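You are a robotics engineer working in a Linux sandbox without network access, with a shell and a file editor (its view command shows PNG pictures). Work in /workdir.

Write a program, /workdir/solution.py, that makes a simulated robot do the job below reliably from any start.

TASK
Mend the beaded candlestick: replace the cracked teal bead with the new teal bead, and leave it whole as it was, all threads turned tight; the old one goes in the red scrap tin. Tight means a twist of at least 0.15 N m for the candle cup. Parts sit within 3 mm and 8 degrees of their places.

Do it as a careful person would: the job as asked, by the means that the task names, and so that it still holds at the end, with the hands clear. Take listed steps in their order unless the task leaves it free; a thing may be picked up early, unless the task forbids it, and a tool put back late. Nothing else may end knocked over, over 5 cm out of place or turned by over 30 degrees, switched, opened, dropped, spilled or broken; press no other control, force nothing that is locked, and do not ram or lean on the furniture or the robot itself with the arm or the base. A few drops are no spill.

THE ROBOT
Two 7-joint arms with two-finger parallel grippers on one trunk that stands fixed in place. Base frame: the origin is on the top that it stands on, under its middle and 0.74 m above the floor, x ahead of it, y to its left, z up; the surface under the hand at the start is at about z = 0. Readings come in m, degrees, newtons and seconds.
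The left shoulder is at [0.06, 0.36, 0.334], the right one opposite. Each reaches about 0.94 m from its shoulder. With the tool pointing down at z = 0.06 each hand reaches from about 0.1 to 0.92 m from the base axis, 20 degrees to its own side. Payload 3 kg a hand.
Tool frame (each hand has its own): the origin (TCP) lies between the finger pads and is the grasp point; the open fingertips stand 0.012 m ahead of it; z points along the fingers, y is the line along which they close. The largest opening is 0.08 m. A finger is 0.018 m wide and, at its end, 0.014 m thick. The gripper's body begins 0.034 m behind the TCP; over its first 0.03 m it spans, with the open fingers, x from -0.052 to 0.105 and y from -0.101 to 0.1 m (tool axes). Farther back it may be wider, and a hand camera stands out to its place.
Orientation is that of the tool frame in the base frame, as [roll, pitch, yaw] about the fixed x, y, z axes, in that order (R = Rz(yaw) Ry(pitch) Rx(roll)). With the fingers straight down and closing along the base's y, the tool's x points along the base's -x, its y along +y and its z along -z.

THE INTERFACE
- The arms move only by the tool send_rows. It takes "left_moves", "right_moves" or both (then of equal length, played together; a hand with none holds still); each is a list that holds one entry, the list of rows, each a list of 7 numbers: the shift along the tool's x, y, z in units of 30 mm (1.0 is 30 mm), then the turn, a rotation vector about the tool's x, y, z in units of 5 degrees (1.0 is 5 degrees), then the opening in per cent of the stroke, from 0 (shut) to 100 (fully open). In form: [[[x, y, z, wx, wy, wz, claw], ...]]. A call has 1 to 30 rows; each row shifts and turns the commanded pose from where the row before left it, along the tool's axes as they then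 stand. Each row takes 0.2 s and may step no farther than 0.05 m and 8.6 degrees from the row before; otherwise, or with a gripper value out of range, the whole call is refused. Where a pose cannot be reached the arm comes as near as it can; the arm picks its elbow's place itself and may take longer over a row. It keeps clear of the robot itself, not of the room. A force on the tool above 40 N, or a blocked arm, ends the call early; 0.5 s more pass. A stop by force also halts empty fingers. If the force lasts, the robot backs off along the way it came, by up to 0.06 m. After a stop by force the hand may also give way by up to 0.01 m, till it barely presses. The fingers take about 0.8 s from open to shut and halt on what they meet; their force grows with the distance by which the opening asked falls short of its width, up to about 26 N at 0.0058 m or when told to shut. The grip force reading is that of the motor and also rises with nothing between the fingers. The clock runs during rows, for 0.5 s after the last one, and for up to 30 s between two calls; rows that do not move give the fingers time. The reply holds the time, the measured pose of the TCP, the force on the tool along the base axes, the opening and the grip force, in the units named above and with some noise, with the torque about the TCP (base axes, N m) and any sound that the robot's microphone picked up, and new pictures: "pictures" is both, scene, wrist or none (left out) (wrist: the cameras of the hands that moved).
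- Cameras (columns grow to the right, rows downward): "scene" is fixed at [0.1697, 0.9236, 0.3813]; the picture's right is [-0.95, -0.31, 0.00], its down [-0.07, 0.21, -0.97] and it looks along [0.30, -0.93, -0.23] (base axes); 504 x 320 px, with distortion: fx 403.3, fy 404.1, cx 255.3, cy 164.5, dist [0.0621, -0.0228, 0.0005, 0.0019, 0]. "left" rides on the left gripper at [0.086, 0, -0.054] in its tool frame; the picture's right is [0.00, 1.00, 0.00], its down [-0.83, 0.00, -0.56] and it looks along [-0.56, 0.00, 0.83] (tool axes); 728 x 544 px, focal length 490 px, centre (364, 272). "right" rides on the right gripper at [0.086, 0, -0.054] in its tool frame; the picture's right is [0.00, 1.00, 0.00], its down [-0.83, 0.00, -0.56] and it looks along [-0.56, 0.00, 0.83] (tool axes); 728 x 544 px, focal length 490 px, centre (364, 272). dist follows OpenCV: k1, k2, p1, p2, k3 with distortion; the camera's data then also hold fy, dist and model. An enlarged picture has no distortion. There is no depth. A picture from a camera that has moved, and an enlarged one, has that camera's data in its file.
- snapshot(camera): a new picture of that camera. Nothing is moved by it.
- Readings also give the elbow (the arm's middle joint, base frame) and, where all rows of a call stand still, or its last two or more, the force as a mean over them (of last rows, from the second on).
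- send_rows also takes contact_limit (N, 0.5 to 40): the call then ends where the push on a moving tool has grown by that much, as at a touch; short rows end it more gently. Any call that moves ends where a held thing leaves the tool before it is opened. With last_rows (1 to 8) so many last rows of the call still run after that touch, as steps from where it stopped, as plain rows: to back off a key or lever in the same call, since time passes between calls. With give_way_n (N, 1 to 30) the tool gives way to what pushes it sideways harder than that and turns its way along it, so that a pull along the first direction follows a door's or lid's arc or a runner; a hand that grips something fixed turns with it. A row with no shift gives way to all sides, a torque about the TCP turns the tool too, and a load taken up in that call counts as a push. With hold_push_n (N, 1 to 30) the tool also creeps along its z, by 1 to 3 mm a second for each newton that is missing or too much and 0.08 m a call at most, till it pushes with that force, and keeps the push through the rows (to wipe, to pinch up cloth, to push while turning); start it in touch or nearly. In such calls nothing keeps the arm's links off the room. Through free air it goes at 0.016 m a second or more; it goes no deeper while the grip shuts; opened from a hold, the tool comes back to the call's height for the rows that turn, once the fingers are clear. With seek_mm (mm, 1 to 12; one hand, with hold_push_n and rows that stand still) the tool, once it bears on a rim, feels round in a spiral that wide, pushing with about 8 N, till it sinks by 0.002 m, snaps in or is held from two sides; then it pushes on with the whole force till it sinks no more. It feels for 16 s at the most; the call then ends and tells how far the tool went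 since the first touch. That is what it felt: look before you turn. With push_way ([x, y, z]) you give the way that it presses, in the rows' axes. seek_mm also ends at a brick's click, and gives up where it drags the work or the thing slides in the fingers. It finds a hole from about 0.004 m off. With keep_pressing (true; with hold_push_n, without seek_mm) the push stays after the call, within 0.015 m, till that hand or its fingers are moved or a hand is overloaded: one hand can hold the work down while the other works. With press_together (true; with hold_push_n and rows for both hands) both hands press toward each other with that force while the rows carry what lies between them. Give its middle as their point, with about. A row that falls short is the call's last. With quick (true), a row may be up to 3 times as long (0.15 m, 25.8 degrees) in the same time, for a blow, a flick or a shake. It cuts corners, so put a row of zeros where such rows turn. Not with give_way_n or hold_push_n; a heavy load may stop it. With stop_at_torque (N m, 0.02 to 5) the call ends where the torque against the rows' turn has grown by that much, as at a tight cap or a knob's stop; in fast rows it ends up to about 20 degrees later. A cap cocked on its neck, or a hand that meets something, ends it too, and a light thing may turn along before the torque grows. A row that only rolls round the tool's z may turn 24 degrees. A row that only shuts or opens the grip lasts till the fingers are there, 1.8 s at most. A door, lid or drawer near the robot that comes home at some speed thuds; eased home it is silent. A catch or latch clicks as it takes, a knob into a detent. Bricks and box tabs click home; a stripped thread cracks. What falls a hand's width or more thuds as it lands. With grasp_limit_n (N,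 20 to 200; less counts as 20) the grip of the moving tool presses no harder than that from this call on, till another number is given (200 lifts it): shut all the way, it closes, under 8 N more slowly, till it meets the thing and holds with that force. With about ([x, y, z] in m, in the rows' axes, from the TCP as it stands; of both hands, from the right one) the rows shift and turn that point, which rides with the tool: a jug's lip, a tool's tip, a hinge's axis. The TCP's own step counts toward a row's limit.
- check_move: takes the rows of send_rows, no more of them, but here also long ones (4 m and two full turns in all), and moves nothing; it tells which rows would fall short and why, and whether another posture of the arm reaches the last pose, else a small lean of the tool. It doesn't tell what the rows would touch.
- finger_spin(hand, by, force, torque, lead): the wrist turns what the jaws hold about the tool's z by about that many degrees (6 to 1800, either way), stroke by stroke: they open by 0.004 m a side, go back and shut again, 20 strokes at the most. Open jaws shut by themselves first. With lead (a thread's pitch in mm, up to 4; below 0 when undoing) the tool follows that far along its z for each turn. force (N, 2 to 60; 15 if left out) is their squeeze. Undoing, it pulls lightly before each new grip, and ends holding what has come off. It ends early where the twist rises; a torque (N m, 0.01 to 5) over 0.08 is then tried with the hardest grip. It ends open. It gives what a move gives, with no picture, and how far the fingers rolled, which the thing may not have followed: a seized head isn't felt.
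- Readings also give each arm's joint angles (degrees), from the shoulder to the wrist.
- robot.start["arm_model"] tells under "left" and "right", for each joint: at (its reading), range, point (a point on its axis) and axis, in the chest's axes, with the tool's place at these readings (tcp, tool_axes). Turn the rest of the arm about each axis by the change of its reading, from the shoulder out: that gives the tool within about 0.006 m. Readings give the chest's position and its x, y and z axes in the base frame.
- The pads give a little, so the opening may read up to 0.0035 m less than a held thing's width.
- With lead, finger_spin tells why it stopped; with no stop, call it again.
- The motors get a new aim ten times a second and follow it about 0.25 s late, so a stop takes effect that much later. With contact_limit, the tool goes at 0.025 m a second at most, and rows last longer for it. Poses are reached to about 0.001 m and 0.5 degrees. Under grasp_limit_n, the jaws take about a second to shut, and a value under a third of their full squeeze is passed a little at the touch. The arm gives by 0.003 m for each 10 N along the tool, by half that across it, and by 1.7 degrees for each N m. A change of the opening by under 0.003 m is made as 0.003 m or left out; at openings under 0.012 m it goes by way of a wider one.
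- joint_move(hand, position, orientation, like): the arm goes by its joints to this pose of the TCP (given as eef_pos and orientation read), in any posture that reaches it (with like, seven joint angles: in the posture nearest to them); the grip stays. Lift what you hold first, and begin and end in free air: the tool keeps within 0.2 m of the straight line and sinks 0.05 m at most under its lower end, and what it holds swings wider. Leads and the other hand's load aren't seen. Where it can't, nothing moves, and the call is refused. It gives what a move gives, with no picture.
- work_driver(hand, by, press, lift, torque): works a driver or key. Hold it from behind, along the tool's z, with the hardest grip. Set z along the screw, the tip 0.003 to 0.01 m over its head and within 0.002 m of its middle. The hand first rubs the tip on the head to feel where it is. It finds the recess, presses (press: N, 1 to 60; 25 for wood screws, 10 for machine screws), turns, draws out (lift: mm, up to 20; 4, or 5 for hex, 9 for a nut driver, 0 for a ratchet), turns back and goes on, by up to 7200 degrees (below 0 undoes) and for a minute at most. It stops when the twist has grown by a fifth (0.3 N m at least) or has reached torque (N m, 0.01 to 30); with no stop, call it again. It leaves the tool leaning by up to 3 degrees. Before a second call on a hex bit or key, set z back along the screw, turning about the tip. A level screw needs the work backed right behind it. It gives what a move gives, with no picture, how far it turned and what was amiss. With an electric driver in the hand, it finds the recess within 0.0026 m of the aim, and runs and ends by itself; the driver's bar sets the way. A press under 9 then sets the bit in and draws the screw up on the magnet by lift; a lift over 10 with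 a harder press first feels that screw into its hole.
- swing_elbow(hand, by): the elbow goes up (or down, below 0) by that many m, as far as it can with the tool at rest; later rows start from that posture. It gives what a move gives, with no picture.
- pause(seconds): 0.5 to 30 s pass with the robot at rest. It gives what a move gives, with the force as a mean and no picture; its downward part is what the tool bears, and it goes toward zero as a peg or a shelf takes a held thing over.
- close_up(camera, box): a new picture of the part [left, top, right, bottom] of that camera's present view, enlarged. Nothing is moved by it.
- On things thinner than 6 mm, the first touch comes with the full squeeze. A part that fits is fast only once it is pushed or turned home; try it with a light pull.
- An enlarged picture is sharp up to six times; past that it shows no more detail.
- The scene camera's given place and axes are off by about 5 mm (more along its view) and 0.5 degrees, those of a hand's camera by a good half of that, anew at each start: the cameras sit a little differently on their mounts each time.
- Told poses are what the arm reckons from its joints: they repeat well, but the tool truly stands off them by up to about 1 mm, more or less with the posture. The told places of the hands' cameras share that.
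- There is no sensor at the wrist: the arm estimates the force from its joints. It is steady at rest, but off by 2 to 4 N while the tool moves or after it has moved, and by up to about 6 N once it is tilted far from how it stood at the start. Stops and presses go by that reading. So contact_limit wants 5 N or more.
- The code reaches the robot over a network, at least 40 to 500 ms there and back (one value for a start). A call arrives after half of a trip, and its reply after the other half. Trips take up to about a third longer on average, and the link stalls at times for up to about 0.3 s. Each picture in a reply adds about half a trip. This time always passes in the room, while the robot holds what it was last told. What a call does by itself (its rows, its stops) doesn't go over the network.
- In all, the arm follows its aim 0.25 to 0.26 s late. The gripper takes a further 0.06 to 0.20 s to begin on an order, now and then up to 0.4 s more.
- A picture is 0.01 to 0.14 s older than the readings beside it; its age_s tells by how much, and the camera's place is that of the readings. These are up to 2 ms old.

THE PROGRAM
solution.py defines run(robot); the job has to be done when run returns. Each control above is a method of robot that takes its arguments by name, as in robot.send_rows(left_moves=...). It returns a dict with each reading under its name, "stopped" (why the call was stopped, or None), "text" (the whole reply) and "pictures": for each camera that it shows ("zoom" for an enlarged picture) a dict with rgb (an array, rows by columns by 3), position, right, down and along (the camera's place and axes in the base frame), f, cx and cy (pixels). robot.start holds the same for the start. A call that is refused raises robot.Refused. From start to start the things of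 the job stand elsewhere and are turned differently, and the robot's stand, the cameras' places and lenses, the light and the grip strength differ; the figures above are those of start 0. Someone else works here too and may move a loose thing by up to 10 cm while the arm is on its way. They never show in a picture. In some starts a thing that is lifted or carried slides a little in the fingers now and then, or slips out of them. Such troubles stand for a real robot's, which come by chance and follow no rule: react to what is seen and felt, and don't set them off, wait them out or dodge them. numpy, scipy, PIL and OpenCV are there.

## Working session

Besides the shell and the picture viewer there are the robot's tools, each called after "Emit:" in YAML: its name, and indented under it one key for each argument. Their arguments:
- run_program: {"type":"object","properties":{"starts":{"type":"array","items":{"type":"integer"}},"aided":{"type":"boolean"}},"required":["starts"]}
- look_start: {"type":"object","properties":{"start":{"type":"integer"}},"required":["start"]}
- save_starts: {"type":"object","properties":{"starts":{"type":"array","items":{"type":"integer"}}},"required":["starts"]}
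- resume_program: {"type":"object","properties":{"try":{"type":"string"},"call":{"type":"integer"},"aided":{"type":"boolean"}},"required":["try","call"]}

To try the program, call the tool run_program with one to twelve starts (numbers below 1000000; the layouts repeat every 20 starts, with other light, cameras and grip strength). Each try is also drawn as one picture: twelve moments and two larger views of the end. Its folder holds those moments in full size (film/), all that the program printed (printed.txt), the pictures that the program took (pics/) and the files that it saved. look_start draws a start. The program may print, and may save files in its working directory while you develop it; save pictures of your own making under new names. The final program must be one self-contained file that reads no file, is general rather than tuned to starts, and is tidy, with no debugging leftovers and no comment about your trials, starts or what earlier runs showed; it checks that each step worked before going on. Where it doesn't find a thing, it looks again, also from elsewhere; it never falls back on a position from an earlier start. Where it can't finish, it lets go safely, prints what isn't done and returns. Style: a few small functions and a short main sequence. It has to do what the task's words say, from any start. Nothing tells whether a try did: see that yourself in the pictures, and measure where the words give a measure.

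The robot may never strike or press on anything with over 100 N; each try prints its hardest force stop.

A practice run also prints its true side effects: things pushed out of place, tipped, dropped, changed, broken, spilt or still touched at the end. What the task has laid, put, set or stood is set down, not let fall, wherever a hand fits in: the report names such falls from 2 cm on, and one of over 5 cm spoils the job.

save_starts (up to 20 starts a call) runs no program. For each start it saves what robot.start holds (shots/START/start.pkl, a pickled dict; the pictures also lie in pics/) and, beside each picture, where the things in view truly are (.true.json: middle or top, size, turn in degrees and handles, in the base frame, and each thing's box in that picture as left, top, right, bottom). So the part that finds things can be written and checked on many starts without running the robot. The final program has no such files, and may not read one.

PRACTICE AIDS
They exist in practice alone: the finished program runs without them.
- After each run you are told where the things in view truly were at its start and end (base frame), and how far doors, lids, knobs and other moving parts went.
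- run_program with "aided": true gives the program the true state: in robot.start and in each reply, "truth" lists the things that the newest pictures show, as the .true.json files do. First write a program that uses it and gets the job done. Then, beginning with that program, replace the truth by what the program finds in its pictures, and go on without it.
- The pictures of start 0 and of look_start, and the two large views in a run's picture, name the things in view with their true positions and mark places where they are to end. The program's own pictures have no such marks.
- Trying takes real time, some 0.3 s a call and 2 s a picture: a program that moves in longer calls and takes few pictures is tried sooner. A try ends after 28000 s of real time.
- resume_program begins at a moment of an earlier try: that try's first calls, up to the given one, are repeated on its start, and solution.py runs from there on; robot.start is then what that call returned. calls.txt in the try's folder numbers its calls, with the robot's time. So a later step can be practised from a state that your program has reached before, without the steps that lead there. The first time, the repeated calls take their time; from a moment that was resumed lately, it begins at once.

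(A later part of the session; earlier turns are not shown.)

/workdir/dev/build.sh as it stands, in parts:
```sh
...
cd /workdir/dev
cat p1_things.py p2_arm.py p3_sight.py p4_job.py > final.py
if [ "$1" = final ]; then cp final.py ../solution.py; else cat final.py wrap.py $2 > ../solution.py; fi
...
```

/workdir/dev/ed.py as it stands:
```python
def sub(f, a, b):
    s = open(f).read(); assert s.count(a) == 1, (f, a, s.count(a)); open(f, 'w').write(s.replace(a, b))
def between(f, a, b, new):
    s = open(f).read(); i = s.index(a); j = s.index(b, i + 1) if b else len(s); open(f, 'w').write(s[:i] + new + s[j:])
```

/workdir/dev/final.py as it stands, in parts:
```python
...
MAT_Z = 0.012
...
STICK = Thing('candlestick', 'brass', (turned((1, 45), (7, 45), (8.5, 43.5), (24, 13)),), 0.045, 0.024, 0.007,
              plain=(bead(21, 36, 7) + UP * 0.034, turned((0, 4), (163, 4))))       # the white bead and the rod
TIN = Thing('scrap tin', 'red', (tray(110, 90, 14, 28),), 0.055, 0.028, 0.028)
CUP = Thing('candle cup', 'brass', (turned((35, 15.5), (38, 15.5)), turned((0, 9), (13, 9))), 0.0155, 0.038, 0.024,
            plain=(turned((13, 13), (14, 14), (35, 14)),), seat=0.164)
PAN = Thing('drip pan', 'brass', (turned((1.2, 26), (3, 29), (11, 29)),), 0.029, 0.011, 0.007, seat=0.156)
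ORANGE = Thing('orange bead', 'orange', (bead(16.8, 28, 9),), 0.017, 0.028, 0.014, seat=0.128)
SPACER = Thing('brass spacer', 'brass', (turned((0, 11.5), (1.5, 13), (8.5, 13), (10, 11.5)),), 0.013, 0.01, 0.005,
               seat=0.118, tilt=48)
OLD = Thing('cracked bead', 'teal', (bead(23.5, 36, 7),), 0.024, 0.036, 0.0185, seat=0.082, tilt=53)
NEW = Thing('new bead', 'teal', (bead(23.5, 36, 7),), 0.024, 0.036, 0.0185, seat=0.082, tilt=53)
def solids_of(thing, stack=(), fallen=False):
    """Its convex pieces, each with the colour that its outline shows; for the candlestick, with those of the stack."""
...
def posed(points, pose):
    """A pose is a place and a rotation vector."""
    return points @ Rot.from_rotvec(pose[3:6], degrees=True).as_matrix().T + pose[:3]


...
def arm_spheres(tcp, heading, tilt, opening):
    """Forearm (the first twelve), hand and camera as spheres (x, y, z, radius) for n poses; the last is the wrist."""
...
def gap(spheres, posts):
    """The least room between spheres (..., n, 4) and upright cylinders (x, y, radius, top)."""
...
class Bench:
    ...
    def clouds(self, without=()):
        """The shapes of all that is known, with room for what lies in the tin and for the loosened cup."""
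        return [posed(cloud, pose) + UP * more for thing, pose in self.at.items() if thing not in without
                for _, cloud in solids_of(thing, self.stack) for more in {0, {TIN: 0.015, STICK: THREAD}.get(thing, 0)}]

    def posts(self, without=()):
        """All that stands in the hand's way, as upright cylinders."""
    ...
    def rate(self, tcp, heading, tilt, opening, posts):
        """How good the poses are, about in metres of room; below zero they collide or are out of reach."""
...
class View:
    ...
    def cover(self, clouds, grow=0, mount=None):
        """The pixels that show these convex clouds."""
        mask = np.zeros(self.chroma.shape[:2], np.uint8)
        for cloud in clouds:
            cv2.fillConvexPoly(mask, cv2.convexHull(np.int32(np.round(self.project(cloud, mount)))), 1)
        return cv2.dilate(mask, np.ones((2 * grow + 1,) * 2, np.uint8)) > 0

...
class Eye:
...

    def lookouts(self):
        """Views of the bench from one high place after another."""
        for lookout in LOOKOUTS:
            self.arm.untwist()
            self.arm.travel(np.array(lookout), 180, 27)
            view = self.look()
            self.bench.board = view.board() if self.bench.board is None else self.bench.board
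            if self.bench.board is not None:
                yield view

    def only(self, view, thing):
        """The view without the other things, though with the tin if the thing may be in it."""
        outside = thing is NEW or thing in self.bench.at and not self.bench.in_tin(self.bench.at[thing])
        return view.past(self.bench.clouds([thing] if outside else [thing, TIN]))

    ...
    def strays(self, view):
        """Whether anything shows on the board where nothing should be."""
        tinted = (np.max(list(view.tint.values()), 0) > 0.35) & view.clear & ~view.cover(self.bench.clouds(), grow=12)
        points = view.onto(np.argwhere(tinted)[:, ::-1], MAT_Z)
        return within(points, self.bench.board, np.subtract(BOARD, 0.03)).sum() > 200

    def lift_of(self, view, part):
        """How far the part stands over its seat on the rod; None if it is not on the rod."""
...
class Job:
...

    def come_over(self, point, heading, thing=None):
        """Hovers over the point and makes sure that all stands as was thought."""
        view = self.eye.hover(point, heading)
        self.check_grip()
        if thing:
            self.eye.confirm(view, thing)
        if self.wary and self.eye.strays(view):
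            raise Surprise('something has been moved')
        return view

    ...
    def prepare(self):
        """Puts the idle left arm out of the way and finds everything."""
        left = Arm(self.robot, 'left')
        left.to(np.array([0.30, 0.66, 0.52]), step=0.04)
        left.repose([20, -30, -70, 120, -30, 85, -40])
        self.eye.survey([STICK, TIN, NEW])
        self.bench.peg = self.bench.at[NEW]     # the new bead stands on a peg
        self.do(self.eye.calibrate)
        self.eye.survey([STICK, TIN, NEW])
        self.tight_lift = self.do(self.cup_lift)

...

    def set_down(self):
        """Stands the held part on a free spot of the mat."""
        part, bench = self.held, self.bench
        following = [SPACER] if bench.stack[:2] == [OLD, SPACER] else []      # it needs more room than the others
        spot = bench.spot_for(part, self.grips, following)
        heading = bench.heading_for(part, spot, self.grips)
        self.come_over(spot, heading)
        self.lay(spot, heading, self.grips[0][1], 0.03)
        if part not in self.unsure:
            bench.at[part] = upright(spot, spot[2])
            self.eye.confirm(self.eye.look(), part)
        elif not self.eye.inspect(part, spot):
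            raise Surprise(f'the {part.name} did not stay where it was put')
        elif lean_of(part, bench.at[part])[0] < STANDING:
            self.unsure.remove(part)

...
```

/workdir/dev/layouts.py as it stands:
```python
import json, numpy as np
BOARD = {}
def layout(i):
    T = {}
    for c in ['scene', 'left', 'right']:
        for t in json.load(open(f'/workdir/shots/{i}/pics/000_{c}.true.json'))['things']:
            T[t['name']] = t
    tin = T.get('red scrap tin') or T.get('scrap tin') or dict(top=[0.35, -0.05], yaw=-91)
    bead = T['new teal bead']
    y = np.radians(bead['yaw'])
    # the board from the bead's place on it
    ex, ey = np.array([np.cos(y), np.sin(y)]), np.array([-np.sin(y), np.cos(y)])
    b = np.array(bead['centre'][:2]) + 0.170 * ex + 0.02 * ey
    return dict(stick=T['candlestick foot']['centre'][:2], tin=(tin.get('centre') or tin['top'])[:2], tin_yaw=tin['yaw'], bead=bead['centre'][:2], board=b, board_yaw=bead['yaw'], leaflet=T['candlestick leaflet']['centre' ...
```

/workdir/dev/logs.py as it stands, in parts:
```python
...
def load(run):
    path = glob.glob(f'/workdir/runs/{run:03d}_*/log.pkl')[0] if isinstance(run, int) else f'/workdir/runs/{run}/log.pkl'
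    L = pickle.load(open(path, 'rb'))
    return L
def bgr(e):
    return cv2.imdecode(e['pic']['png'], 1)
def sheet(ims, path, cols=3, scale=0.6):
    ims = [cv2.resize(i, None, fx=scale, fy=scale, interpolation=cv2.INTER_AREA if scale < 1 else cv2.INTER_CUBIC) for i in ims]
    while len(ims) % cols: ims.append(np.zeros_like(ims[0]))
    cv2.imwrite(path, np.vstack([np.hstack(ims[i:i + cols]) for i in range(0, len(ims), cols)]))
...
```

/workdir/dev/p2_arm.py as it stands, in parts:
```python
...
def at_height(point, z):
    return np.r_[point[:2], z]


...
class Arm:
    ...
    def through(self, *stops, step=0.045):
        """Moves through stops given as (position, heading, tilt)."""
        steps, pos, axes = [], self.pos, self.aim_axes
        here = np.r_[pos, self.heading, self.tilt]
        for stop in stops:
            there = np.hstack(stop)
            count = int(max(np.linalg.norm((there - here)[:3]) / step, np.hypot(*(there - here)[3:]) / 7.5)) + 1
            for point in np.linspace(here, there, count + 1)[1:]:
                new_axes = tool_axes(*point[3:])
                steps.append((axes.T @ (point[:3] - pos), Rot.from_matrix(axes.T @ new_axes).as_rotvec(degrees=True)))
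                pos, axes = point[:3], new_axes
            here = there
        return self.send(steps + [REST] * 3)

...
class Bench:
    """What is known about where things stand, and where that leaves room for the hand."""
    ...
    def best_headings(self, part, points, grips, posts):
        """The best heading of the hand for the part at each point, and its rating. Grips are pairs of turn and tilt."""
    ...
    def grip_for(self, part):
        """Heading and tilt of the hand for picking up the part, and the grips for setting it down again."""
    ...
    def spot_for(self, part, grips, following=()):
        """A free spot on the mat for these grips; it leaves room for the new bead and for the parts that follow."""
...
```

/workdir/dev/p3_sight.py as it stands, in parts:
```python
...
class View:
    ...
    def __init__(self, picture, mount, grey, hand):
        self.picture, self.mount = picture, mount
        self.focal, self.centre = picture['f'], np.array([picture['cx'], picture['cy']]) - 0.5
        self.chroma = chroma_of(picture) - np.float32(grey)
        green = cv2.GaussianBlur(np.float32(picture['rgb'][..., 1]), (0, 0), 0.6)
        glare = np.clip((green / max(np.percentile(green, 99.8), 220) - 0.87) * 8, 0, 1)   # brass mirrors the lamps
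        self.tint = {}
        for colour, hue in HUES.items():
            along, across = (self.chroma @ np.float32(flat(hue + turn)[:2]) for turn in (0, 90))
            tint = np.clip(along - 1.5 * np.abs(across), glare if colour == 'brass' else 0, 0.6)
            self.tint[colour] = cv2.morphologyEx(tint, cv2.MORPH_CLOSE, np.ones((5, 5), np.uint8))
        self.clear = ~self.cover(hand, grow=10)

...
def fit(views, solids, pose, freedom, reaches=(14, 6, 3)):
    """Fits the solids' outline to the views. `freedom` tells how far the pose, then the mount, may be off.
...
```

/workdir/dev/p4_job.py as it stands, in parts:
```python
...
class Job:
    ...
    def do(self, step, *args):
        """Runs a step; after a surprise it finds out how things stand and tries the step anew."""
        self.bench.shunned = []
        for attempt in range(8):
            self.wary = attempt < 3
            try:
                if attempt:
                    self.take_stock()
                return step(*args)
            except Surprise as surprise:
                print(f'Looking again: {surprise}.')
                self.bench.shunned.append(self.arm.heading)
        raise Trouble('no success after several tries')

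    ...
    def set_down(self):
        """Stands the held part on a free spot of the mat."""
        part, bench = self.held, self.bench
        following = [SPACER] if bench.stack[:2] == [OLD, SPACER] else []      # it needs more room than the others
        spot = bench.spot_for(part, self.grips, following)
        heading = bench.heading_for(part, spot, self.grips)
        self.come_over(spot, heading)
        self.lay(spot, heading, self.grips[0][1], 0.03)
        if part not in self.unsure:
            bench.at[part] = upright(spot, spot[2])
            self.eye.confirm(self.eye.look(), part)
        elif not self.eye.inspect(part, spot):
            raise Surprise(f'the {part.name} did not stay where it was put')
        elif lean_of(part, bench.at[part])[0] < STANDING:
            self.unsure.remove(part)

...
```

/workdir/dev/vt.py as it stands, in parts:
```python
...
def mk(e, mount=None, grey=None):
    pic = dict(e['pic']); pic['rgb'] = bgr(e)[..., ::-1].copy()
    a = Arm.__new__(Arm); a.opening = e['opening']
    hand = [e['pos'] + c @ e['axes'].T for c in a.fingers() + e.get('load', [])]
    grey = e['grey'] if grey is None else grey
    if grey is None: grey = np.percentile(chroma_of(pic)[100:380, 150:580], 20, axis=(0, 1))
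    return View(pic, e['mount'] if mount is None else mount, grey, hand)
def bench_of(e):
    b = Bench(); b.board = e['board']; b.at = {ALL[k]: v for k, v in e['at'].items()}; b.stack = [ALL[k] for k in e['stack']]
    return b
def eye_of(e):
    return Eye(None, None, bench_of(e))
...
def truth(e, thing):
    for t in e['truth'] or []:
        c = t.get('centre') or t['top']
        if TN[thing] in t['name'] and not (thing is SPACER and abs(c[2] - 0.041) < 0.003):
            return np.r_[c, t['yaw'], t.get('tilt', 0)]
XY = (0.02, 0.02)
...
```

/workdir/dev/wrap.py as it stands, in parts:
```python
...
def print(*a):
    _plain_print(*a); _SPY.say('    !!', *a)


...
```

View /tmp/o.png

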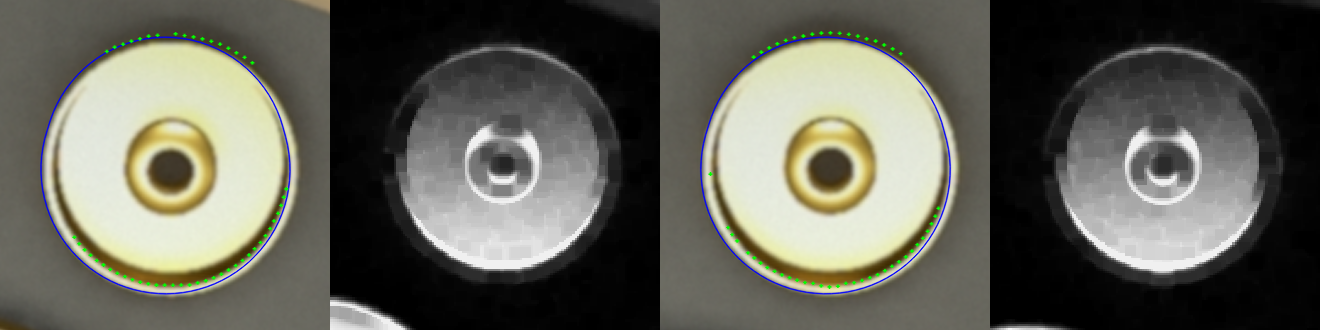

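```bash
cd /workdir/dev; nproc; cat logs.py | head -12; cat > t33.py <<'EOF'
from vt import *
from multiprocessing import Pool
import os
cv2.setNumThreads(1)
src = open('p3_sight.py').read()
line = [l for l in src.split('\n') if 'glare = ' in l][0]
VAR = {'now': line.split('=', 1)[1].split('#')[0],
       'a.75': 'np.clip((green / max(np.percentile(green, 99.8), 220) - 0.75) * 5, 0, 1)',
       'b.70': 'np.clip((green / max(np.percentile(green, 99.8), 220) - 0.68) * 4, 0, 1)',
       'c.med': 'np.clip((green - (np.median(green) + 255) / 2) / 60, 0, 1)'}
VIEWS = {}
for k, ex in VAR.items():
    ns = dict(globals()); exec(src.replace(line, '        glare = ' + ex), ns); VIEWS[k] = ns['View']
def one(run):
    global View
    out = []
    try: L = load(run)
    except Exception: return out
    for i, e in enumerate(L):
        if e['board'] is None or not np.any(e['mount']) or 'inspect' in e['tag']: continue
        names = [p for p in (PAN, CUP, SPACER) if p.name in e['tag'] and p.name in e['at'] and ('pick' in e['tag'] or 'set_down' in e['tag']) and e['held'] is None]
        if 'at_rod' in e['tag'] or 'cup_lift' in e['tag']: names = [STICK]
        if 'lookouts' in e['tag']: names = [p for p in (STICK, PAN, CUP, SPACER) if p.name in e['at']]
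        for k in VAR:
            View = VIEWS[k]; v = None
            for p in names:
                t = truth(e, p)
                if t is None or t[4] > 5 or np.linalg.norm(t[:2] - e['at'][p.name][:2]) > 0.01: continue
                v = v or mk(e); E = eye_of(e); b = E.bench
                pose, _, q = fit([E.only(v, p)], solids_of(p, [x for x in b.stack if x is not CUP]), b.at[p], XY)
                out.append((k, p.name + (' far' if 'lookouts' in e['tag'] else ''), run, i, q, np.linalg.norm(pose[:2] - t[:2]) * 1000))
            if v and 'come_over' in e['tag']: out.append((k, 'strays', run, i, float(eye_of(e).strays(v)), 0))
            if v and 'cup_lift' in e['tag'] and truth(e, CUP) is not None:
                E = eye_of(e); E.bench.at[STICK] = pose; l = E.lift_of(v, CUP)
                out.append((k, 'lift', run, i, float(l is not None), 0 if l is None else abs(l - (truth(e, CUP)[2] - 0.183)) * 1000))
    return out
runs = [os.path.basename(d) for g in sys.argv[1:] for d in sorted(glob.glob('/workdir/runs/' + g))]
with Pool(os.cpu_count()) as p: R = sum(p.map(one, runs, 1), [])
pickle.dump(R, open('/tmp/R.pkl', 'wb'))
for n in sorted({r[1] for r in R}):
    for k in VAR:
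        a = np.array([r[4:] for r in R if r[0] == k and r[1] == n])
        print('%-18s %-6s n%d q mean %.2f p5 %.2f min %.2f low %d | err p50 %.2f p95 %.2f max %.1f' % (n, k, len(a), a[:, 0].mean(), np.percentile(a[:, 0], 5), a[:, 0].min(), (a[:, 0] < 0.5).sum(), *np.percentile(a[:, 1], [50, 95, 100])))
EOF
OMP_NUM_THREADS=1 timeout 570 python3 t33.py '034_*' '039_*' '029_*' '028_*'
```

```text
2
import pickle, glob, numpy as np, cv2
def load(run):
    path = glob.glob(f'/workdir/runs/{run:03d}_*/log.pkl')[0] if isinstance(run, int) else f'/workdir/runs/{run}/log.pkl'
    L = pickle.load(open(path, 'rb'))
    return L
def bgr(e):
    return cv2.imdecode(e['pic']['png'], 1)
def sheet(ims, path, cols=3, scale=0.6):
    ims = [cv2.resize(i, None, fx=scale, fy=scale, interpolation=cv2.INTER_AREA if scale < 1 else cv2.INTER_CUBIC) for i in ims]
    while len(ims) % cols: ims.append(np.zeros_like(ims[0]))
    cv2.imwrite(path, np.vstack([np.hstack(ims[i:i + cols]) for i in range(0, len(ims), cols)]))
def label(im, t):
brass spacer       now    n76 q mean 0.97 p5 0.84 min 0.72 low 0 | err p50 1.05 p95 1.95 max 2.5
brass spacer       a.75   n76 q mean 0.97 p5 0.84 min 0.72 low 0 | err p50 1.05 p95 1.95 max 2.5
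brass spacer       b.70   n76 q mean 0.97 p5 0.84 min 0.72 low 0 | err p50 1.05 p95 1.95 max 2.5
brass spacer       c.med  n76 q mean 0.97 p5 0.84 min 0.72 low 0 | err p50 1.05 p95 1.95 max 2.5
brass spacer far   now    n33 q mean 0.97 p5 0.97 min 0.00 low 1 | err p50 1.31 p95 2.84 max 2.9
brass spacer far   a.75   n33 q mean 0.97 p5 0.97 min 0.00 low 1 | err p50 1.31 p95 2.84 max 2.9
brass spacer far   b.70   n33 q mean 0.97 p5 0.97 min 0.00 low 1 | err p50 1.31 p95 2.84 max 2.9
brass spacer far   c.med  n33 q mean 0.97 p5 0.97 min 0.00 low 1 | err p50 1.31 p95 2.84 max 2.9
candle cup         now    n82 q mean 0.90 p5 0.80 min 0.56 low 0 | err p50 0.98 p95 1.90 max 2.5
candle cup         a.75   n82 q mean 0.90 p5 0.80 min 0.56 low 0 | err p50 0.98 p95 1.90 max 2.5
candle cup         b.70   n82 q mean 0.90 p5 0.80 min 0.56 low 0 | err p50 0.98 p95 1.90 max 2.5
candle cup         c.med  n82 q mean 0.90 p5 0.80 min 0.56 low 0 | err p50 0.98 p95 1.90 max 2.5
candle cup far     now    n83 q mean 0.83 p5 0.11 min 0.00 low 6 | err p50 1.67 p95 3.88 max 4.1
candle cup far     a.75   n83 q mean 0.83 p5 0.11 min 0.00 low 6 | err p50 1.67 p95 3.88 max 4.1
candle cup far     b.70   n83 q mean 0.83 p5 0.11 min 0.00 low 6 | err p50 1.67 p95 3.88 max 4.1
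candle cup far     c.med  n83 q mean 0.83 p5 0.11 min 0.00 low 6 | err p50 1.67 p95 3.88 max 4.1
candlestick        now    n479 q mean 0.84 p5 0.74 min 0.68 low 0 | err p50 1.06 p95 1.90 max 2.6
candlestick        a.75   n479 q mean 0.84 p5 0.74 min 0.68 low 0 | err p50 1.06 p95 1.90 max 2.6
candlestick        b.70   n479 q mean 0.84 p5 0.74 min 0.68 low 0 | err p50 1.06 p95 1.90 max 2.6
candlestick        c.med  n479 q mean 0.84 p5 0.74 min 0.68 low 0 | err p50 1.06 p95 1.90 max 2.6
candlestick far    now    n178 q mean 0.92 p5 0.77 min 0.00 low 2 | err p50 1.25 p95 3.64 max 4.4
candlestick far    a.75   n178 q mean 0.92 p5 0.77 min 0.00 low 2 | err p50 1.25 p95 3.64 max 4.4
candlestick far    b.70   n178 q mean 0.92 p5 0.77 min 0.00 low 2 | err p50 1.25 p95 3.64 max 4.4
candlestick far    c.med  n178 q mean 0.92 p5 0.77 min 0.00 low 2 | err p50 1.25 p95 3.64 max 4.4
drip pan           now    n88 q mean 0.86 p5 0.52 min 0.37 low 5 | err p50 1.20 p95 2.24 max 2.7
drip pan           a.75   n88 q mean 0.86 p5 0.52 min 0.37 low 5 | err p50 1.20 p95 2.24 max 2.7
drip pan           b.70   n88 q mean 0.86 p5 0.52 min 0.37 low 5 | err p50 1.20 p95 2.24 max 2.7
drip pan           c.med  n88 q mean 0.86 p5 0.52 min 0.37 low 5 | err p50 1.20 p95 2.24 max 2.7
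drip pan far       now    n66 q mean 0.91 p5 0.62 min 0.00 low 2 | err p50 1.58 p95 3.61 max 4.0
drip pan far       a.75   n66 q mean 0.91 p5 0.62 min 0.00 low 2 | err p50 1.58 p95 3.61 max 4.0
drip pan far       b.70   n66 q mean 0.91 p5 0.62 min 0.00 low 2 | err p50 1.58 p95 3.61 max 4.0
drip pan far       c.med  n66 q mean 0.91 p5 0.62 min 0.00 low 2 | err p50 1.58 p95 3.61 max 4.0
lift               now    n195 q mean 1.00 p5 1.00 min 1.00 low 0 | err p50 0.25 p95 0.63 max 0.8
lift               a.75   n195 q mean 1.00 p5 1.00 min 1.00 low 0 | err p50 0.25 p95 0.63 max 0.8
lift               b.70   n195 q mean 1.00 p5 1.00 min 1.00 low 0 | err p50 0.25 p95 0.63 max 0.8
lift               c.med  n195 q mean 1.00 p5 1.00 min 1.00 low 0 | err p50 0.25 p95 0.63 max 0.8
strays             now    n571 q mean 0.00 p5 0.00 min 0.00 low 570 | err p50 0.00 p95 0.00 max 0.0
strays             a.75   n571 q mean 0.00 p5 0.00 min 0.00 low 570 | err p50 0.00 p95 0.00 max 0.0
strays             b.70   n571 q mean 0.00 p5 0.00 min 0.00 low 570 | err p50 0.00 p95 0.00 max 0.0
strays             c.med  n571 q mean 0.00 p5 0.00 min 0.00 low 570 | err p50 0.00 p95 0.00 max 0.0
```

```bash
cd /workdir/dev; sed -i 's/View = VIEWS\[k\]; v = None/sys.modules["vt"].View = VIEWS[k]; v = None/; /^    global View/d' t33.py; OMP_NUM_THREADS=1 timeout 575 python3 t33.py '034_*' '039_*' '029_*' '028_*'
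```

```text
brass spacer       now    n76 q mean 0.97 p5 0.84 min 0.72 low 0 | err p50 1.05 p95 1.95 max 2.5
brass spacer       a.75   n76 q mean 0.98 p5 0.84 min 0.72 low 0 | err p50 1.05 p95 1.95 max 2.5
brass spacer       b.70   n76 q mean 0.98 p5 0.84 min 0.72 low 0 | err p50 1.05 p95 1.95 max 2.5
brass spacer       c.med  n76 q mean 0.98 p5 0.84 min 0.72 low 0 | err p50 1.05 p95 1.95 max 2.5
brass spacer far   now    n33 q mean 0.97 p5 0.97 min 0.00 low 1 | err p50 1.31 p95 2.84 max 2.9
brass spacer far   a.75   n33 q mean 0.97 p5 1.00 min 0.00 low 1 | err p50 1.21 p95 2.76 max 2.8
brass spacer far   b.70   n33 q mean 0.97 p5 1.00 min 0.00 low 1 | err p50 1.21 p95 2.75 max 2.8
brass spacer far   c.med  n33 q mean 0.97 p5 1.00 min 0.00 low 1 | err p50 1.32 p95 2.81 max 3.0
candle cup         now    n82 q mean 0.90 p5 0.80 min 0.56 low 0 | err p50 0.98 p95 1.90 max 2.5
candle cup         a.75   n82 q mean 0.90 p5 0.82 min 0.56 low 0 | err p50 1.02 p95 1.90 max 2.5
candle cup         b.70   n82 q mean 0.90 p5 0.82 min 0.56 low 0 | err p50 1.01 p95 1.90 max 2.5
candle cup         c.med  n82 q mean 0.90 p5 0.81 min 0.56 low 0 | err p50 1.00 p95 1.90 max 2.5
candle cup far     now    n83 q mean 0.83 p5 0.11 min 0.00 low 6 | err p50 1.67 p95 3.88 max 4.1
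candle cup far     a.75   n83 q mean 0.83 p5 0.11 min 0.00 low 6 | err p50 1.67 p95 3.88 max 4.1
candle cup far     b.70   n83 q mean 0.83 p5 0.11 min 0.00 low 6 | err p50 1.64 p95 3.88 max 4.2
candle cup far     c.med  n83 q mean 0.82 p5 0.11 min 0.00 low 6 | err p50 1.67 p95 3.90 max 4.2
candlestick        now    n479 q mean 0.84 p5 0.74 min 0.68 low 0 | err p50 1.06 p95 1.90 max 2.6
candlestick        a.75   n479 q mean 0.84 p5 0.75 min 0.66 low 0 | err p50 1.07 p95 1.89 max 2.6
candlestick        b.70   n479 q mean 0.84 p5 0.75 min 0.68 low 0 | err p50 1.07 p95 1.89 max 2.6
candlestick        c.med  n479 q mean 0.84 p5 0.74 min 0.67 low 0 | err p50 1.06 p95 1.90 max 2.6
candlestick far    now    n178 q mean 0.92 p5 0.77 min 0.00 low 2 | err p50 1.25 p95 3.64 max 4.4
candlestick far    a.75   n178 q mean 0.95 p5 0.84 min 0.00 low 2 | err p50 1.26 p95 3.63 max 4.4
candlestick far    b.70   n178 q mean 0.95 p5 0.84 min 0.00 low 2 | err p50 1.28 p95 3.64 max 4.4
candlestick far    c.med  n178 q mean 0.94 p5 0.83 min 0.00 low 2 | err p50 1.21 p95 3.64 max 4.4
drip pan           now    n88 q mean 0.86 p5 0.52 min 0.37 low 5 | err p50 1.20 p95 2.24 max 2.7
drip pan           a.75   n88 q mean 0.88 p5 0.68 min 0.37 low 1 | err p50 1.16 p95 1.97 max 2.6
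drip pan           b.70   n88 q mean 0.89 p5 0.73 min 0.34 low 1 | err p50 1.16 p95 1.92 max 2.6
drip pan           c.med  n88 q mean 0.88 p5 0.72 min 0.39 low 1 | err p50 1.17 p95 2.02 max 2.6
drip pan far       now    n66 q mean 0.91 p5 0.62 min 0.00 low 2 | err p50 1.58 p95 3.61 max 4.0
drip pan far       a.75   n66 q mean 0.96 p5 0.88 min 0.00 low 1 | err p50 1.49 p95 3.09 max 3.3
drip pan far       b.70   n66 q mean 0.97 p5 0.90 min 0.00 low 1 | err p50 1.34 p95 3.10 max 3.5
drip pan far       c.med  n66 q mean 0.93 p5 0.69 min 0.00 low 1 | err p50 1.53 p95 3.77 max 4.1
lift               now    n195 q mean 1.00 p5 1.00 min 1.00 low 0 | err p50 0.25 p95 0.63 max 0.8
lift               a.75   n195 q mean 1.00 p5 1.00 min 1.00 low 0 | err p50 0.24 p95 0.63 max 0.8
lift               b.70   n195 q mean 1.00 p5 1.00 min 1.00 low 0 | err p50 0.24 p95 0.63 max 0.8
lift               c.med  n195 q mean 1.00 p5 1.00 min 1.00 low 0 | err p50 0.24 p95 0.62 max 0.8
strays             now    n571 q mean 0.00 p5 0.00 min 0.00 low 570 | err p50 0.00 p95 0.00 max 0.0
strays             a.75   n571 q mean 0.00 p5 0.00 min 0.00 low 570 | err p50 0.00 p95 0.00 max 0.0
strays             b.70   n571 q mean 0.00 p5 0.00 min 0.00 low 570 | err p50 0.00 p95 0.00 max 0.0
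strays             c.med  n571 q mean 0.00 p5 0.00 min 0.00 low 570 | err p50 0.00 p95 0.00 max 0.0
```

```bash
cd /workdir/dev; cat > t34.py <<'EOF'
from vt import *
import os
res = []
for d in sorted(glob.glob('/workdir/runs/0[23]*/log.pkl')):
    run = d.split('/')[-2]
    try: L = load(run)
    except Exception: continue
    hi = []
    for e in L[1::5]:
        if e.get('board') is None or 'stack' not in e: continue
        v = mk(e); b = bench_of(e)
        m = v.cover([posed(np.array([[x, y, 0] for x in (-.27, .27) for y in (-.11, .11)]), b.board)]) & v.clear & ~v.cover(b.clouds(), grow=25)
        g = v.picture['rgb'][..., 1]
        if m.sum() > 20000: hi.append(np.percentile(g[m], 90) / max(np.percentile(g, 99.8), 220))
    if hi: res.append((round(max(hi), 2), round(np.median(hi), 2), run))
print(len(res), sorted(res)[::-1][:8])
EOF
OMP_NUM_THREADS=1 timeout 280 python3 t34.py; cat t25.py | head -30
```

```text
73 [(np.float64(0.86), np.float64(0.85), '026_start17'), (np.float64(0.68), np.float64(0.5), '027_start8'), (np.float64(0.63), np.float64(0.53), '028_start4'), (np.float64(0.63), np.float64(0.47), '027_start0'), (np.float64(0.6), np.float64(0.47), '034_start112'), (np.float64(0.59), np.float64(0.5), '029_start8'), (np.float64(0.58), np.float64(0.5), '027_start4'), (np.float64(0.57), np.float64(0.5), '025_start4')]
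from vt import *
import re
rows=[]
runs = sys.argv[1:]
for run in sorted(sum([glob.glob('/workdir/runs/'+r) for r in runs], [])):
    run = run.split('/')[-1]; L = load(run); i = 0
    while i < len(L):
        e = L[i]
        if 'inspect' not in e['tag']: i += 1; continue
        part = [p for n,p in ALL.items() if e['tag'].endswith(n)][0]
        es = L[i:i+3]; i += 3
        t = truth(es[-1], part)
        if t is None or np.linalg.norm(t[:2]-e['pos'][:2]) > 0.07: print(run, i-3, part.name, 'not there'); continue
        eye = eye_of(es[-1]); eye.bench.at.pop(part, None)
        views = [eye.only(mk(e), part) for e in es]
        near = [g for v in views for g in eye.spots(v, part) if np.linalg.norm((g - t[:3])[:2]) < 0.04]
        if not near: print(run, i-3, part.name, 'no guess'); continue
        Q=[]; plain=fit
        def fit(*a, **k):
            o=plain(*a, **k); Q.append(int(100*o[2])); return o
        pd = View.hollows; D=[]
        def dk(s, p, n):
            o = pd(s,p,n); D.append(o); return o
        View.hollows = dk
        t0=time.time(); pose, q = resting_pose(views, part, min(near, key=lambda g: np.linalg.norm(g - np.median(near, 0)))); fit=plain; View.hollows=pd
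        print(run, i-3, part.name, 'true tilt %d yaw %d' % (t[4], t[3]), 'err', np.round((posed(UP*part.height/2, pose)-t[:3])*1000).astype(int), 'lean', np.round(lean_of(part, pose)).astype(int), 'q%.2f'%q, Q, 'dark %.2f' % (np.sum(D,0).max() if part is not PAN else np.sum(D,0)[-90:].sum()) if D else '', '%.1fs'%(time.time()-t0))
```

```bash
cd /workdir/dev; python3 - <<'EOF'
from vt import *
L = load('026_start17'); idx = [1, 5, 12, 22, 30, 38]
for i in idx:
    g = bgr(L[i])[..., 1]; print(i, L[i]['tag'][-40:], np.percentile(g, [25, 50, 75, 99.8]))
sheet([bgr(L[i]) for i in idx], '/tmp/o.png', 3, 0.55)
EOF
python3 - <<'EOF'
import re
s = open('/workdir/dev/t33.py').read()
a = s.index("       'a.75'"); b = s.index('VIEWS = {}')
s = s[:a] + """       'c.med': 'np.clip((green - (np.median(green) + 255) / 2) / 60, 0, 1)',
       'd.rel': 'np.clip(1.6 * (green - np.median(green)) / (max(np.percentile(green, 99.8), 220) + 20 - np.median(green)) - 0.65, 0, 1)',
       'e.rel': 'np.clip(2 * (green - np.median(green)) / (260 - np.median(green)) - 0.9, 0, 1)'}
""" + s[b:]
open('/workdir/dev/t33.py', 'w').write(s)
EOF
OMP_NUM_THREADS=1 timeout 500 python3 t33.py '026_start17' '039_start200' '034_start11*' '027_start8' '028_start4' | grep -v "cup far\|spacer far"
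```

```text
1 prepare.survey  [ 83. 104. 128. 193.]
5 prepare.calibrate.hover  [ 90. 116. 139. 240.]
12 prepare.take_stock.survey  [ 94. 125. 147. 234.]
brass spacer       now    n28 q mean 0.95 p5 0.73 min 0.61 low 0 | err p50 1.19 p95 2.27 max 2.4
brass spacer       c.med  n28 q mean 0.95 p5 0.73 min 0.61 low 0 | err p50 1.18 p95 2.27 max 2.4
brass spacer       d.rel  n28 q mean 0.95 p5 0.73 min 0.61 low 0 | err p50 1.18 p95 2.27 max 2.4
brass spacer       e.rel  n28 q mean 0.95 p5 0.73 min 0.61 low 0 | err p50 1.18 p95 2.27 max 2.4
candle cup         now    n22 q mean 0.89 p5 0.83 min 0.56 low 0 | err p50 0.77 p95 1.34 max 1.6
candle cup         c.med  n22 q mean 0.89 p5 0.83 min 0.56 low 0 | err p50 0.78 p95 1.34 max 1.6
candle cup         d.rel  n22 q mean 0.89 p5 0.83 min 0.56 low 0 | err p50 0.77 p95 1.34 max 1.6
candle cup         e.rel  n22 q mean 0.89 p5 0.83 min 0.56 low 0 | err p50 0.78 p95 1.34 max 1.6
candlestick        now    n137 q mean 0.83 p5 0.73 min 0.69 low 0 | err p50 1.13 p95 1.94 max 2.9
candlestick        c.med  n137 q mean 0.83 p5 0.73 min 0.67 low 0 | err p50 1.13 p95 1.94 max 2.9
candlestick        d.rel  n137 q mean 0.83 p5 0.73 min 0.70 low 0 | err p50 1.13 p95 1.94 max 2.9
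candlestick        e.rel  n137 q mean 0.83 p5 0.73 min 0.68 low 0 | err p50 1.13 p95 1.94 max 2.9
candlestick far    now    n40 q mean 0.90 p5 0.82 min 0.52 low 0 | err p50 1.29 p95 3.64 max 3.7
candlestick far    c.med  n40 q mean 0.93 p5 0.87 min 0.76 low 0 | err p50 1.25 p95 3.63 max 3.7
candlestick far    d.rel  n40 q mean 0.91 p5 0.87 min 0.61 low 0 | err p50 1.14 p95 3.64 max 3.7
candlestick far    e.rel  n40 q mean 0.94 p5 0.87 min 0.87 low 0 | err p50 1.49 p95 3.63 max 3.7
drip pan           now    n26 q mean 0.80 p5 0.41 min 0.37 low 4 | err p50 1.22 p95 2.42 max 2.7
drip pan           c.med  n26 q mean 0.85 p5 0.64 min 0.58 low 0 | err p50 1.14 p95 2.09 max 2.4
drip pan           d.rel  n26 q mean 0.85 p5 0.60 min 0.54 low 0 | err p50 1.16 p95 1.84 max 2.2
drip pan           e.rel  n26 q mean 0.85 p5 0.64 min 0.58 low 0 | err p50 1.13 p95 1.90 max 2.2
drip pan far       now    n15 q mean 0.98 p5 0.91 min 0.89 low 0 | err p50 3.34 p95 3.47 max 3.5
drip pan far       c.med  n15 q mean 0.98 p5 0.90 min 0.89 low 0 | err p50 3.34 p95 3.47 max 3.5
drip pan far       d.rel  n15 q mean 0.98 p5 0.91 min 0.89 low 0 | err p50 3.34 p95 3.47 max 3.5
drip pan far       e.rel  n15 q mean 0.97 p5 0.88 min 0.84 low 0 | err p50 3.34 p95 3.47 max 3.5
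lift               now    n60 q mean 0.92 p5 0.00 min 0.00 low 5 | err p50 0.22 p95 0.62 max 0.8
lift               c.med  n60 q mean 0.92 p5 0.00 min 0.00 low 5 | err p50 0.23 p95 0.61 max 0.8
lift               d.rel  n60 q mean 0.92 p5 0.00 min 0.00 low 5 | err p50 0.22 p95 0.62 max 0.8
lift               e.rel  n60 q mean 0.92 p5 0.00 min 0.00 low 5 | err p50 0.23 p95 0.61 max 0.8
strays             now    n165 q mean 0.03 p5 0.00 min 0.00 low 160 | err p50 0.00 p95 0.00 max 0.0
strays             c.med  n165 q mean 0.03 p5 0.00 min 0.00 low 160 | err p50 0.00 p95 0.00 max 0.0
strays             d.rel  n165 q mean 0.03 p5 0.00 min 0.00 low 160 | err p50 0.00 p95 0.00 max 0.0
strays             e.rel  n165 q mean 0.03 p5 0.00 min 0.00 low 160 | err p50 0.00 p95 0.00 max 0.0Traceback (most recent call last):
  File "<stdin>", line 4, in <module>
IndexError: list index out of range
```

View /tmp/o.png

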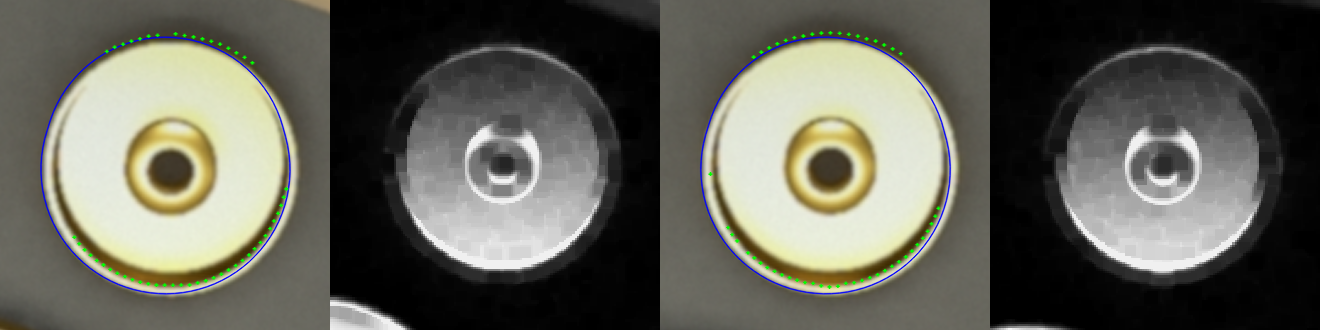

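```bash
cd /workdir/dev; cat > t35.py <<'EOF'
from vt import *
L = load('039_start206'); e = L[36]; B = bench_of(e); B.peg = L[4]['at']['new bead']
print({k: (v[:2] * 1000).round() for k, v in e['at'].items()}, B.board)
tcp = np.array([[0.2045, 0.1393, 0.032]])
S = arm_spheres(tcp, 119, 53, 0.068)[0]
for p in B.posts([NEW]):
    g = [gap(s[None], [p]) for s in S]; i = int(np.argmin(g))
    if g[i] < 0.03: print(np.round(np.array(p) * 1000), 'gap %.1f' % (g[i] * 1000), 'sphere', i, (S[i] * 1000).round())
print(B.rate(tcp, np.array([119.]), 53, 0.068, B.posts([NEW])))
sheet([bgr(L[i]) for i in (35, 36)], '/tmp/o.png', 2, 0.7)
EOF
python3 t35.py; sed -n '345,356p' ../runs/039_start206/debug.txt | cut -c1-260 | grep -o "q\[.*"
```

```text
{'candlestick': array([268., 226.]), 'scrap tin': array([326., -32.]), 'candle cup': array([360., 115.]), 'drip pan': array([296., 134.]), 'orange bead': array([224.,   4.]), 'brass spacer': array([229.,  79.]), 'new bead': array([202., 142.])} [  0.3     0.18    0.012   0.      0.    -94.   ]
[268. 226.  46.  21.] gap 14.7 sphere 72 [238. 160.  31.  12.]
[268. 226.  33.  29.] gap 27.7 sphere 72 [238. 160.  31.  12.]
[326. -32.  45.  60.] gap 12.4 sphere 78 [255.  48. 110.  50.]
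[360. 115.  16.  50.] gap 14.0 sphere 38 [325. 112.  69.  12.]
[296. 134.  29.  23.] gap 12.1 sphere 73 [252. 148.  44.  15.]
[224.   4.  17.  40.] gap 19.6 sphere 67 [239.  53.  51.  15.]
[229.  79.  13.  22.] gap 5.5 sphere 66 [231.  66.  40.  15.]
[0.00270704]
q[18 29 50 136 102 23 22]  ~ 
q[18 30 49 135 102 23 21]  ~ 
q[18 30 49 135 102 23 21]  ~ 
q[1.0]
q[20 35 46 133 105 22 15]  ~ 
q[20 35 46 133 105 22 15]  ~ 
q[23 40 43 130 106 22 10] STOP9 touch (line) ~ 
q[22 40 43 131 106 22 11]  ~ 
q[23 40 43 130 107 22 10] STOP4 touch (line) ~ 
q[10 -5 56 143 91 42 54]  ~ 
```

View /tmp/o.png

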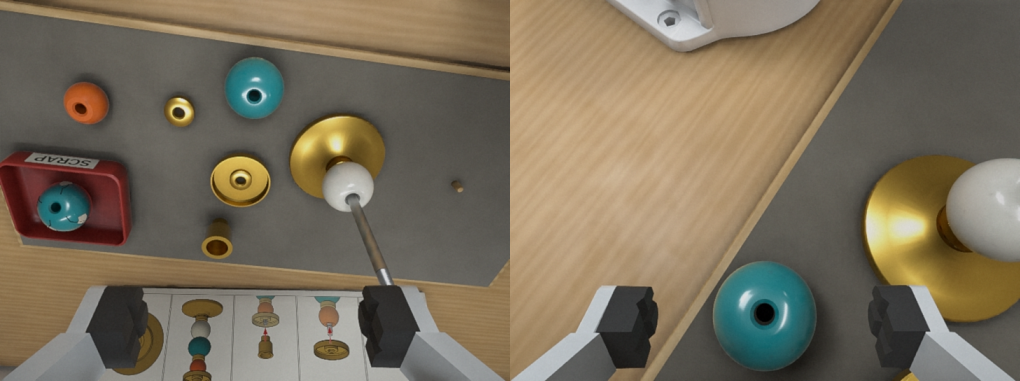

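```bash
cd /workdir/runs; python3 - <<'EOF'
import glob, re
n = 0
for f in sorted(glob.glob('0*/debug.txt')):
    t = open(f).read()
    if 'prepare' not in t: continue
    n += 1; L = t.split('\n')
    for i, l in enumerate(L):
        if 'left the tool' in l and 'INJECTED' not in ''.join(L[i - 2:i]):
            m = re.search(r't=\d+ (\S+) (.*?) ?r\[(.*?)\]', l)
            if not m: continue
            key = {'candle cup': 'cup', 'drip pan': 'pan', 'orange bead': 'orange', 'brass spacer': 'spacer', 'new bead': 'new', 'cracked bead': 'cracked'}.get(m[2], 'cracked')
            end = re.findall(key + r' (\S+ t\S+)', ' '.join(x.split('~')[-1] for x in L[i:i + 5] if '~' in x))
            print(f[:-10], m[1][-34:], key, m[3], '->', end[-1:] , 'MENDED' if 'is mended' in t else 'no')
print(n)
EOF
```

```text
025_start1 thread.come_over.hover new 316.3 185.9 156.4 -> ['344,170,30 t0'] MENDED
026_start10 park.set_down.come_over.hover cup 252.5 196.1 244.8 -> ['256,170,27 t90'] no
026_start14 thread.come_over.hover spacer 250.0 127.2 204.7 -> ['242,129,25 t90'] no
026_start15 park.set_down.come_over.hover cup 332.8 136.4 245.6 -> ['392,107,27 t90'] no
026_start15 park.take.take_off orange 332.3 137.3 204.8 -> ['333,137,142 t0'] no
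026_start8 park.set_down.come_over.hover pan 301.8 -1.1 244.7 -> ['329,12,22 t0'] no
026_start9 thread.take.pick new 319.4 267.8 73.5 -> ['319,268,30 t0'] MENDED
028_start1 screw.thread.park.take.pick cup 380.8 140.0 73.8 -> ['371,140,27 t90'] no
028_start4 park.take.pick cup 232.2 127.0 73.7 -> ['251,205,27 t90'] no
028_start6 park.take.pick.grasp cup 345.9 188.8 29.3 -> ['340,91,525 t142'] no
029_start12 thread.pick new 287.4 336.4 78.8 -> ['370,440,18 t0'] no
029_start14 thread.take.pick new 188.3 175.5 78.2 -> ['120,196,30 t180'] no
029_start15 park.take.pick cup 226.4 131.0 72.9 -> ['234,129,26 t74'] no
034_start106 park.take.take_off spacer 268.1 229.2 173.4 -> ['266,227,123 t0'] MENDED
034_start110 thread.at_rod.come_over.hover orange 369.1 13.3 162.9 -> ['382,25,26 t0'] MENDED
039_start201 park.set_down.come_over.hover spacer 285.5 22.9 245.1 -> ['-1245,-481,-727 t90'] no
76
```

```bash
cd /workdir/dev; python3 - <<'EOF'
from ed import *
A, S, J = 'p2_arm.py', 'p3_sight.py', 'p4_job.py'
between(S, "        glare = np.clip(", "        self.tint = {}", "        glare = np.clip((green - (np.median(green) + 255) / 2) / 60, 0, 1)      # brass that mirrors a lamp\n")
sub(A, """        steps, pos, axes = [], self.pos, self.aim_axes
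        here = np.r_[pos, self.heading, self.tilt]
        for stop in stops:
""", """        if Rot.from_matrix(self.aim_axes.T @ self.axes).magnitude() > np.radians(0.9):      # the hand has given way
            self.aim_axes = self.axes
        steps, pos, axes = [], self.pos, self.aim_axes
        here = np.r_[pos, self.heading, self.tilt]
        for stop in (here, *stops):
""")
sub(J, "            except Surprise as surprise:\n                print(f'Looking again", "            except (Surprise, self.robot.Refused) as surprise:\n                print(f'Looking again")
EOF
cat > plan3.py <<'EOF'
from vt import *
from layouts import layout
from multiprocessing import Pool
import os
if len(sys.argv) > 1: exec(open(sys.argv[1]).read())
def one(a):
    i, seed = a; rng = np.random.default_rng(i * 10 + seed)
    L = layout(i); B = Bench(); t0 = time.time()
    P = lambda v, yaw=0, s=0.001: np.r_[v + rng.normal(0, s, 2), MAT_Z, 0, 0, yaw]
    B.board = P(L['board'], L['board_yaw'] + rng.normal(0, 0.6), 0.003); B.at = {STICK: P(L['stick']), TIN: P(L['tin'], L['tin_yaw']), NEW: P(L['bead'])}; B.peg = B.at[NEW]
    R = lambda p, s, g, w=(): 1000 * B.best_headings(p, s[None, :3], g, B.posts([p, *w]))[1][0]
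    r = {}
    def put(p, g):
        args = [[SPACER] if B.stack[:2] == [OLD, SPACER] else []] if 'following' in B.spot_for.__code__.co_varnames[:B.spot_for.__code__.co_argcount] else []
        s = B.spot_for(p, g, *args); r['put ' + p.name] = R(p, s, g); B.at[p] = P(s[:2], 0, 0.0007)
    for p in [CUP, PAN, ORANGE, SPACER]:
        B.stack.pop(); put(p, [(0, p.tilt)])
    r['old'] = R(OLD, at_height(B.at[STICK], OLD.seat), [(0, 53)], [STICK]); B.stack.pop(); moves = 0
    for p in [NEW, SPACER, ORANGE, PAN, CUP]:
        for k in range(4):
            h, t, g = B.grip_for(p); r['get%d ' % k + p.name] = R(p, B.at[p], [(0, t)]); del B.at[p]
            if t == p.tilt: break
            moves += 1; put(p, g)
        B.stack.append(p)
    k = min(r, key=r.get)
    return i, r[k], k, moves, time.time() - t0
with Pool(2) as p: out = p.map(one, [(i, s) for i in range(20) for s in range(3)])
for i in range(0, 20): print(i, ' | '.join('%4.1f %-18s m%d' % o[1:4] for o in out if o[0] == i))
v = np.array([o[1] for o in out]); print('min %.1f p10 %.1f median %.1f under4: %d moves %d time %.1f' % (v.min(), np.percentile(v, 10), np.median(v), (v < 4).sum(), sum(o[3] for o in out), np.mean([o[4] for o in out])))
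EOF
OMP_NUM_THREADS=1 timeout 570 python3 plan3.py
```

```text
0  2.7 get0 new bead      m0 |  3.7 get0 new bead      m0 |  4.4 get0 new bead      m0
1 18.6 put orange bead    m0 | 13.1 get0 new bead      m0 | 20.0 put orange bead    m0
2  5.0 get0 new bead      m0 |  4.9 get0 new bead      m0 |  5.6 get0 new bead      m0
3 14.9 get0 new bead      m0 | 14.8 get0 new bead      m0 | 13.5 get0 new bead      m0
4 18.0 get1 new bead      m1 | 19.2 get1 new bead      m1 | 17.8 get1 new bead      m1
5  9.4 get0 new bead      m0 |  8.2 get0 new bead      m0 | 11.7 get0 new bead      m0
6  5.2 get1 new bead      m1 |  3.4 get1 new bead      m1 | 11.8 get0 drip pan      m1
7 14.7 get1 new bead      m1 | 15.6 get1 new bead      m1 | 15.6 get1 new bead      m1
8  8.2 get1 new bead      m1 | 14.7 put orange bead    m1 |  7.1 put new bead       m1
9 13.4 get1 new bead      m1 | 13.7 get1 new bead      m1 | 10.8 get1 new bead      m1
10  3.9 get0 new bead      m1 |  4.1 get0 new bead      m1 |  5.8 get0 new bead      m1
11 10.2 get0 new bead      m0 |  6.1 get0 new bead      m0 | 10.5 get0 new bead      m0
12  6.2 get1 new bead      m1 |  6.3 put drip pan       m1 | 10.5 get1 new bead      m1
13  3.5 get0 new bead      m0 |  3.0 get0 new bead      m0 |  3.7 get0 new bead      m0
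14  4.1 get0 new bead      m0 |  6.3 put drip pan       m0 |  5.3 get0 new bead      m0
15 13.3 get1 new bead      m1 | 11.9 get1 new bead      m1 | 13.3 get1 new bead      m1
16 15.0 put new bead       m1 |  9.2 get1 new bead      m1 | 12.8 get1 new bead      m1
17  5.4 get0 new bead      m0 |  4.7 get0 new bead      m0 |  5.2 get0 new bead      m0
18 11.3 put drip pan       m0 | 11.5 put drip pan       m0 | 11.5 put drip pan       m0
19  8.2 get1 new bead      m1 |  9.5 get1 new bead      m1 |  7.5 get1 new bead      m1
min 2.7 p10 3.8 median 9.4 under4: 7 moves 30 time 1.6
```

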